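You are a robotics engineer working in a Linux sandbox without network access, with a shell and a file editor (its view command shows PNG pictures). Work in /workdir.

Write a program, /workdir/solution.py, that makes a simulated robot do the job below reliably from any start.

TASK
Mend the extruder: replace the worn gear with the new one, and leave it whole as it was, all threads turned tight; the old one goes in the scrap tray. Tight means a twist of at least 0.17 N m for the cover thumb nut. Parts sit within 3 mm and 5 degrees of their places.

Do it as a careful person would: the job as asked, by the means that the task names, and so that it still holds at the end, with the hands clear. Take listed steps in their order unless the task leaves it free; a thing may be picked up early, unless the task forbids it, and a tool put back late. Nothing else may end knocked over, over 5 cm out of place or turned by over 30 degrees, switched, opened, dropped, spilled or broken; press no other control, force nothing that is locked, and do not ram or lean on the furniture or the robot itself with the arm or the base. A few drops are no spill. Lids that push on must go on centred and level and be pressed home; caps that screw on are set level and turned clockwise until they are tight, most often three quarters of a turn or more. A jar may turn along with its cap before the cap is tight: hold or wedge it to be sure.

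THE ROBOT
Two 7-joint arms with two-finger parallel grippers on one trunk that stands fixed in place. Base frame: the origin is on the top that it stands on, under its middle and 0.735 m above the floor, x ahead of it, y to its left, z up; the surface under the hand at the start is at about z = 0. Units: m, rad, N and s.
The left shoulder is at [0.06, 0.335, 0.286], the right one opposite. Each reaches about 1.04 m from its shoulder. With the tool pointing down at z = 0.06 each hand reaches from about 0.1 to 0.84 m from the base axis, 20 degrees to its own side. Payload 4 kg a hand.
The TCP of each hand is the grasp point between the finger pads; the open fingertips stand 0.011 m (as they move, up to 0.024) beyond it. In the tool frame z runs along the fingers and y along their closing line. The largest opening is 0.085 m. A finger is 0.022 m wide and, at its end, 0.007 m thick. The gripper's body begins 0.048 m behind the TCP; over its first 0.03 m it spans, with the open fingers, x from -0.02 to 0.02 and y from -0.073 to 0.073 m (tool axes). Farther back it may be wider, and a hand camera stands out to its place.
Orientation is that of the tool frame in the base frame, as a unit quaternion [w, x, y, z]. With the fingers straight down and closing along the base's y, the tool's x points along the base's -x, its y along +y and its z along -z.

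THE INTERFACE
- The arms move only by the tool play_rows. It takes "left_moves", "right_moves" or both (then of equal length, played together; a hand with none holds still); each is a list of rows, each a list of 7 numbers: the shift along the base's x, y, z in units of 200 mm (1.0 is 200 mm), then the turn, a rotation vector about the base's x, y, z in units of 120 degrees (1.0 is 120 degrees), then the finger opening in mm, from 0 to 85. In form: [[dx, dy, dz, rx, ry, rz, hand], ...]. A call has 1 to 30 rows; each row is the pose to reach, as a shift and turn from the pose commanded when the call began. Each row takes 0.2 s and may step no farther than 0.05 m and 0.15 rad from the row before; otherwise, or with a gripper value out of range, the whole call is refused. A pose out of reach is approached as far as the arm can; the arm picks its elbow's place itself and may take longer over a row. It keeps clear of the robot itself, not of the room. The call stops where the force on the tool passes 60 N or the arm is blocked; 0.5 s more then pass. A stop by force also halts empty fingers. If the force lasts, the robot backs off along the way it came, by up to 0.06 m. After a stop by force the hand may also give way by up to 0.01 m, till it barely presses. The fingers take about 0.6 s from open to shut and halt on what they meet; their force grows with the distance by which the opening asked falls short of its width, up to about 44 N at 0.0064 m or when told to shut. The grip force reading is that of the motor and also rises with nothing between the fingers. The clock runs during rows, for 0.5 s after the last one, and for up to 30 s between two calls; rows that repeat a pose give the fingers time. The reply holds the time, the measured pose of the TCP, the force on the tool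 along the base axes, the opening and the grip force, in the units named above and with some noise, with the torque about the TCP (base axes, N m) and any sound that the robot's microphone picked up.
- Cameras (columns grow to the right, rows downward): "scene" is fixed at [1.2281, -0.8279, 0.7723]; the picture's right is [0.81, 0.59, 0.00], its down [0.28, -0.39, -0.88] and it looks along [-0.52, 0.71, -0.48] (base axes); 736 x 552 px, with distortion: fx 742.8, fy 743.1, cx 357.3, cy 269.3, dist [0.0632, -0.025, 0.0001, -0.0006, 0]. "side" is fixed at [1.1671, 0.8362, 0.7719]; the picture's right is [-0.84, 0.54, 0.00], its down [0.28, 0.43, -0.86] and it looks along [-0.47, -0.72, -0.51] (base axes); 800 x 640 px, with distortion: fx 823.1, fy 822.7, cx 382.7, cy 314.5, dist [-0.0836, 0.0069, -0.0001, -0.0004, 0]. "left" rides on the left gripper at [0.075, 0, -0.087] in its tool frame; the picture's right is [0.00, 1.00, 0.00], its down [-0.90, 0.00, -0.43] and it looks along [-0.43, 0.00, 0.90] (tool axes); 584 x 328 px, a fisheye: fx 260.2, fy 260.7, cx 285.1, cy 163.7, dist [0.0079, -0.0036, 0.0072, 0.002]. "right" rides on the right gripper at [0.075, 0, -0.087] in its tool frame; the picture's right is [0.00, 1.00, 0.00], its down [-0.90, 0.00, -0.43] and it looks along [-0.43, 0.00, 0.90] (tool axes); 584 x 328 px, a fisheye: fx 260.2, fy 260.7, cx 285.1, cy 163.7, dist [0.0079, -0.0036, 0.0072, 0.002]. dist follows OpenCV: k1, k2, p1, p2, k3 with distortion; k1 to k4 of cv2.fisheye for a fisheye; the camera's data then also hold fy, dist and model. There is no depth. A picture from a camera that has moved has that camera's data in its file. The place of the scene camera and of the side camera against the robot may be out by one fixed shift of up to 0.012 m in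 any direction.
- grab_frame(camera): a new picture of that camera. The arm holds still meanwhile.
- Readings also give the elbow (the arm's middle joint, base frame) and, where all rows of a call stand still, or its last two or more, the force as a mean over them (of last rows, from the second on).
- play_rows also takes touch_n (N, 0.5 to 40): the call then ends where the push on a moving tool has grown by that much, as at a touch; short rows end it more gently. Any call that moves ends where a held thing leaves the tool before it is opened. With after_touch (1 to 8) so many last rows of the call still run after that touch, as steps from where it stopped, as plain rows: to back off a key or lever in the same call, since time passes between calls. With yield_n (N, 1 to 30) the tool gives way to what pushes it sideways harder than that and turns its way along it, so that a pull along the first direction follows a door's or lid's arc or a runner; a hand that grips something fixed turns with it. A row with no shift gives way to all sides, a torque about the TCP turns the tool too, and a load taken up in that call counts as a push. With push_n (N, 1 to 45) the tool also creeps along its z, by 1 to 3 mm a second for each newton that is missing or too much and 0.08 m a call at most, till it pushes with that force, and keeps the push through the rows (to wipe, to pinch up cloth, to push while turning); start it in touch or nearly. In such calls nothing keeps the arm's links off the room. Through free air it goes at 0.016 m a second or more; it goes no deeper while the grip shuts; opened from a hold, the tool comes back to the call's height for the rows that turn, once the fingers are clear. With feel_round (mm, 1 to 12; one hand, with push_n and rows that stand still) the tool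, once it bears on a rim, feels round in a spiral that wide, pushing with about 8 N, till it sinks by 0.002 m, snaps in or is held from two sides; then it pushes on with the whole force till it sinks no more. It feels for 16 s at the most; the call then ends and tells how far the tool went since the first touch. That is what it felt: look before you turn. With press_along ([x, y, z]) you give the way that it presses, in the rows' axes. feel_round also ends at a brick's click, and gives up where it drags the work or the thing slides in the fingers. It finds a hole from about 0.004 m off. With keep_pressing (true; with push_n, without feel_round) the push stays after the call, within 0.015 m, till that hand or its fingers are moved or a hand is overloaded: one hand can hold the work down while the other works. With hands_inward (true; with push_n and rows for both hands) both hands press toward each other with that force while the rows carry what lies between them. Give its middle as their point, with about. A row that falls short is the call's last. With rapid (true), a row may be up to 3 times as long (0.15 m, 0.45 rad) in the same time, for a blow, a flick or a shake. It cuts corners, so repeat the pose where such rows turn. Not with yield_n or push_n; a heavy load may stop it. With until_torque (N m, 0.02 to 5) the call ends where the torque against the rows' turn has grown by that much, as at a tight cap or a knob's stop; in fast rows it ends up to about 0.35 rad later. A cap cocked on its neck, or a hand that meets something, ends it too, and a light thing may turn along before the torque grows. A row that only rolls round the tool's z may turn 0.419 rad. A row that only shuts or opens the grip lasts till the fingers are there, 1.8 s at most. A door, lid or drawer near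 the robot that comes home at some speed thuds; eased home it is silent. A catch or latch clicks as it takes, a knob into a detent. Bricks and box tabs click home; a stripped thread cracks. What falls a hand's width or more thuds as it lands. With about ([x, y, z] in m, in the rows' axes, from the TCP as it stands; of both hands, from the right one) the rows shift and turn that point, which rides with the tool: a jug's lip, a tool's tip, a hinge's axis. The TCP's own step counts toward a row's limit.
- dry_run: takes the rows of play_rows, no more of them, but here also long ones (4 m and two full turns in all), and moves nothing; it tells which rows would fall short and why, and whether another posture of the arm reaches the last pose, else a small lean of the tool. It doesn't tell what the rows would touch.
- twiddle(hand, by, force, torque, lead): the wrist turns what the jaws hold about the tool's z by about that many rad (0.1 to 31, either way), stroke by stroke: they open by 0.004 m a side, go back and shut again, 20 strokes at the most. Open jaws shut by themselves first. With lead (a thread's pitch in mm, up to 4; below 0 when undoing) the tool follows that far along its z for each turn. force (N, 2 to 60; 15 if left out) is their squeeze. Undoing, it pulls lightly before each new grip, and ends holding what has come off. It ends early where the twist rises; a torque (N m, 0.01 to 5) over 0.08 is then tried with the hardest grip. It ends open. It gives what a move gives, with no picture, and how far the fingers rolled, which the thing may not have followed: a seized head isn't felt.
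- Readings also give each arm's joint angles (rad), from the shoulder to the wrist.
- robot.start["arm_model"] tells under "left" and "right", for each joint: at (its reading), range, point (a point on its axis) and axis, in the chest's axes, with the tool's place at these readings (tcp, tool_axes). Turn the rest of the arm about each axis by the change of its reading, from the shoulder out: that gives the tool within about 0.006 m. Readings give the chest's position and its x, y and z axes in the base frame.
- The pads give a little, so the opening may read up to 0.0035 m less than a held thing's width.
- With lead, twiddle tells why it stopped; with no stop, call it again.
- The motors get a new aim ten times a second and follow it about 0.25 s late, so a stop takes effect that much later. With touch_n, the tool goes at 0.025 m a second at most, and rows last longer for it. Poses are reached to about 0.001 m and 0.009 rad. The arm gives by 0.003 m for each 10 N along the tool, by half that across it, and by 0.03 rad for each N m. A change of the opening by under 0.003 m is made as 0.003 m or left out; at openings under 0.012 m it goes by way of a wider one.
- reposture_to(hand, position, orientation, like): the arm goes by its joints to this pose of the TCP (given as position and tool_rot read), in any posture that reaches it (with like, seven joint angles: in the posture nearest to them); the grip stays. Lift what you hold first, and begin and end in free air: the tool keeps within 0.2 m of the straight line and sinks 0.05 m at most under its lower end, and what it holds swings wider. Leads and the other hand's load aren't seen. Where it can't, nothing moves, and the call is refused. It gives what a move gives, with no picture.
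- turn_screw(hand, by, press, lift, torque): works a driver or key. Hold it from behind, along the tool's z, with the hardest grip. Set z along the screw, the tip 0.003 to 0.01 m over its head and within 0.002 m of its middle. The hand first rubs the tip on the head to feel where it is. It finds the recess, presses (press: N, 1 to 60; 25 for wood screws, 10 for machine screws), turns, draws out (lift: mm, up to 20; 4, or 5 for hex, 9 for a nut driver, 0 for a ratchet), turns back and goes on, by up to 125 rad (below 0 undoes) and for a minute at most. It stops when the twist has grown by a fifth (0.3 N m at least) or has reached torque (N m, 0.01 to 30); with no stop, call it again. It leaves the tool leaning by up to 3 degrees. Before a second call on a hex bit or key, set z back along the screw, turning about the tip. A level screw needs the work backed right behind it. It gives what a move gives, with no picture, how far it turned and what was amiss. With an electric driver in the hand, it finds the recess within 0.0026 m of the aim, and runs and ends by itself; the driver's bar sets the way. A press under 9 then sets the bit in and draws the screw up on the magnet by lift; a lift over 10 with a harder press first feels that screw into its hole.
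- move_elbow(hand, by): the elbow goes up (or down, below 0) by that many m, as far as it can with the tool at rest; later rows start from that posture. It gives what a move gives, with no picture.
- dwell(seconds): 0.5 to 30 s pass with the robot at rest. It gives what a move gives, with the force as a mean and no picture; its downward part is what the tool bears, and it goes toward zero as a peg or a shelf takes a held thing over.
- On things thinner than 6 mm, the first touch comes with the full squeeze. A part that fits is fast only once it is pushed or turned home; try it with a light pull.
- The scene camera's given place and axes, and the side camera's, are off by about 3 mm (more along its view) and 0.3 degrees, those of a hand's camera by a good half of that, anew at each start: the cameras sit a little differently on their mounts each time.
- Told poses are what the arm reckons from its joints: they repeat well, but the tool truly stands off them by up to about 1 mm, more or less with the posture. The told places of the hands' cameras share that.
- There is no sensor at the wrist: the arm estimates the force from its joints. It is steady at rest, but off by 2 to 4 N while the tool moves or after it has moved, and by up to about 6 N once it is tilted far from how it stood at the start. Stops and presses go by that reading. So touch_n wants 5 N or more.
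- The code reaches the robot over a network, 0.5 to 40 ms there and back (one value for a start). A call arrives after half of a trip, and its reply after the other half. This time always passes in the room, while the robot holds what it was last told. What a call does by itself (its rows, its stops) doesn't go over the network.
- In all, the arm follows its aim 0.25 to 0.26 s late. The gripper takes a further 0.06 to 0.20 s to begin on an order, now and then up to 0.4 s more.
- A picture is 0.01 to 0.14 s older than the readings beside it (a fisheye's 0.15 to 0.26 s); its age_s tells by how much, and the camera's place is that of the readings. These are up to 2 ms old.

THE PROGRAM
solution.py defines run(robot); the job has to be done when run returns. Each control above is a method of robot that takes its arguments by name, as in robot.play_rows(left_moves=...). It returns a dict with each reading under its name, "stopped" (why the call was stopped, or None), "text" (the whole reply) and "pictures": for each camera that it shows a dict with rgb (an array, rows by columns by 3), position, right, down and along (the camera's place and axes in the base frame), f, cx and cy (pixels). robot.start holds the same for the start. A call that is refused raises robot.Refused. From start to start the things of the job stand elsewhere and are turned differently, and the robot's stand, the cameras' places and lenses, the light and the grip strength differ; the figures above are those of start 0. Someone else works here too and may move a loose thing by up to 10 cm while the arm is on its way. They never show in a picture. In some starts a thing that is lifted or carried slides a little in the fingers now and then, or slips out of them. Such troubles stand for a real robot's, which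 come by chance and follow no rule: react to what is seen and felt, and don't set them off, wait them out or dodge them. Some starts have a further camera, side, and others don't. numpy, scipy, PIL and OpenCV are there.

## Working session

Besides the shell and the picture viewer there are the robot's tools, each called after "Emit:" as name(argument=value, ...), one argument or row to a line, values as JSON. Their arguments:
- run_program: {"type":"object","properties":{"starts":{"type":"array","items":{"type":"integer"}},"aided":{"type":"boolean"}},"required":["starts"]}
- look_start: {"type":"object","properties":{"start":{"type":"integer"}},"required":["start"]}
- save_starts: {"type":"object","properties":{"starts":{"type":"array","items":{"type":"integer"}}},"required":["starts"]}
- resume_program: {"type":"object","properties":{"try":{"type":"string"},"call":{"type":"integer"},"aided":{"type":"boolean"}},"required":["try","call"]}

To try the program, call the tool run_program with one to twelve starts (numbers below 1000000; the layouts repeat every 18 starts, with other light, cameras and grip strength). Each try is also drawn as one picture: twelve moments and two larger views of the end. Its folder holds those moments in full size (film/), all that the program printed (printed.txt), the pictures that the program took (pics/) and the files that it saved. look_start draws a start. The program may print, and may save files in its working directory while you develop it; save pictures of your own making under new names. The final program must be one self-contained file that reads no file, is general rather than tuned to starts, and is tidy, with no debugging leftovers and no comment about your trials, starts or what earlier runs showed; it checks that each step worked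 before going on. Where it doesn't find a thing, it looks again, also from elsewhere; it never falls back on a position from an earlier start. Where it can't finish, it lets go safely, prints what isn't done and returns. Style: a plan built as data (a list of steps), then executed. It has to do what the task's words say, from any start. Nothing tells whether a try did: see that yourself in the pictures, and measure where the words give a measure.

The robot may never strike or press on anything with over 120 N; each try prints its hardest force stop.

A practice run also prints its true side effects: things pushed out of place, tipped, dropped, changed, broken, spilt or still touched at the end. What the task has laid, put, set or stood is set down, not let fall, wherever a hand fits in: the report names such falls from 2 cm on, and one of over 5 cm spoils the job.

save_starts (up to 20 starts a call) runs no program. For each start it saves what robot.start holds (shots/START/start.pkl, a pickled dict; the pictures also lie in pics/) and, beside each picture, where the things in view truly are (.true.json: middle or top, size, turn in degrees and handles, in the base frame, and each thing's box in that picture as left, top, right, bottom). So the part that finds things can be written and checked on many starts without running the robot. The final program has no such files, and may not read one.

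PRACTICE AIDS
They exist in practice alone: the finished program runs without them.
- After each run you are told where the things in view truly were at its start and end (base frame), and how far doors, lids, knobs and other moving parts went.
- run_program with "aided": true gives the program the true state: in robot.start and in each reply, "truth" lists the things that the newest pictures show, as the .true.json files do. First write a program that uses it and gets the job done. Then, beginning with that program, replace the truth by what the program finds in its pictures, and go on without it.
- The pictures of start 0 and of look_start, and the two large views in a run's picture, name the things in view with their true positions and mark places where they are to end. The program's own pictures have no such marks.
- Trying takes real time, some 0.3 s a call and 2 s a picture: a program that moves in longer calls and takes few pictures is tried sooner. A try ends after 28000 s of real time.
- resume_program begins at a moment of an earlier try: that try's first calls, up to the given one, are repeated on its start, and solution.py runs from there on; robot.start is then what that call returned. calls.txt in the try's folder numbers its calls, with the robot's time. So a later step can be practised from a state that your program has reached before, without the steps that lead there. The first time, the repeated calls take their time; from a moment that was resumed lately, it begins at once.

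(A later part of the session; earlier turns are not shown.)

View /workdir/runs/044_start2062/film.png

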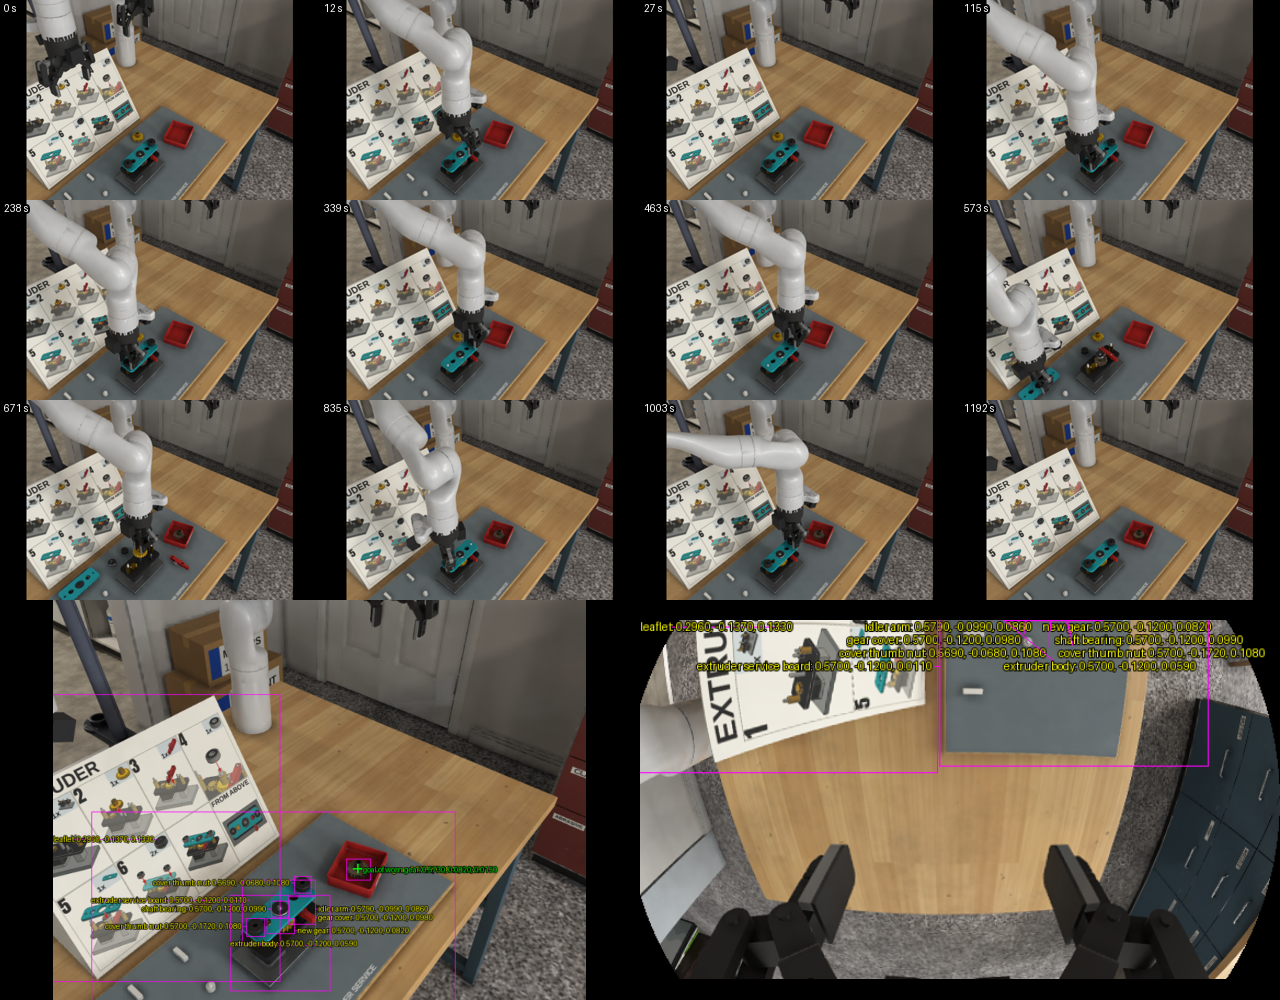

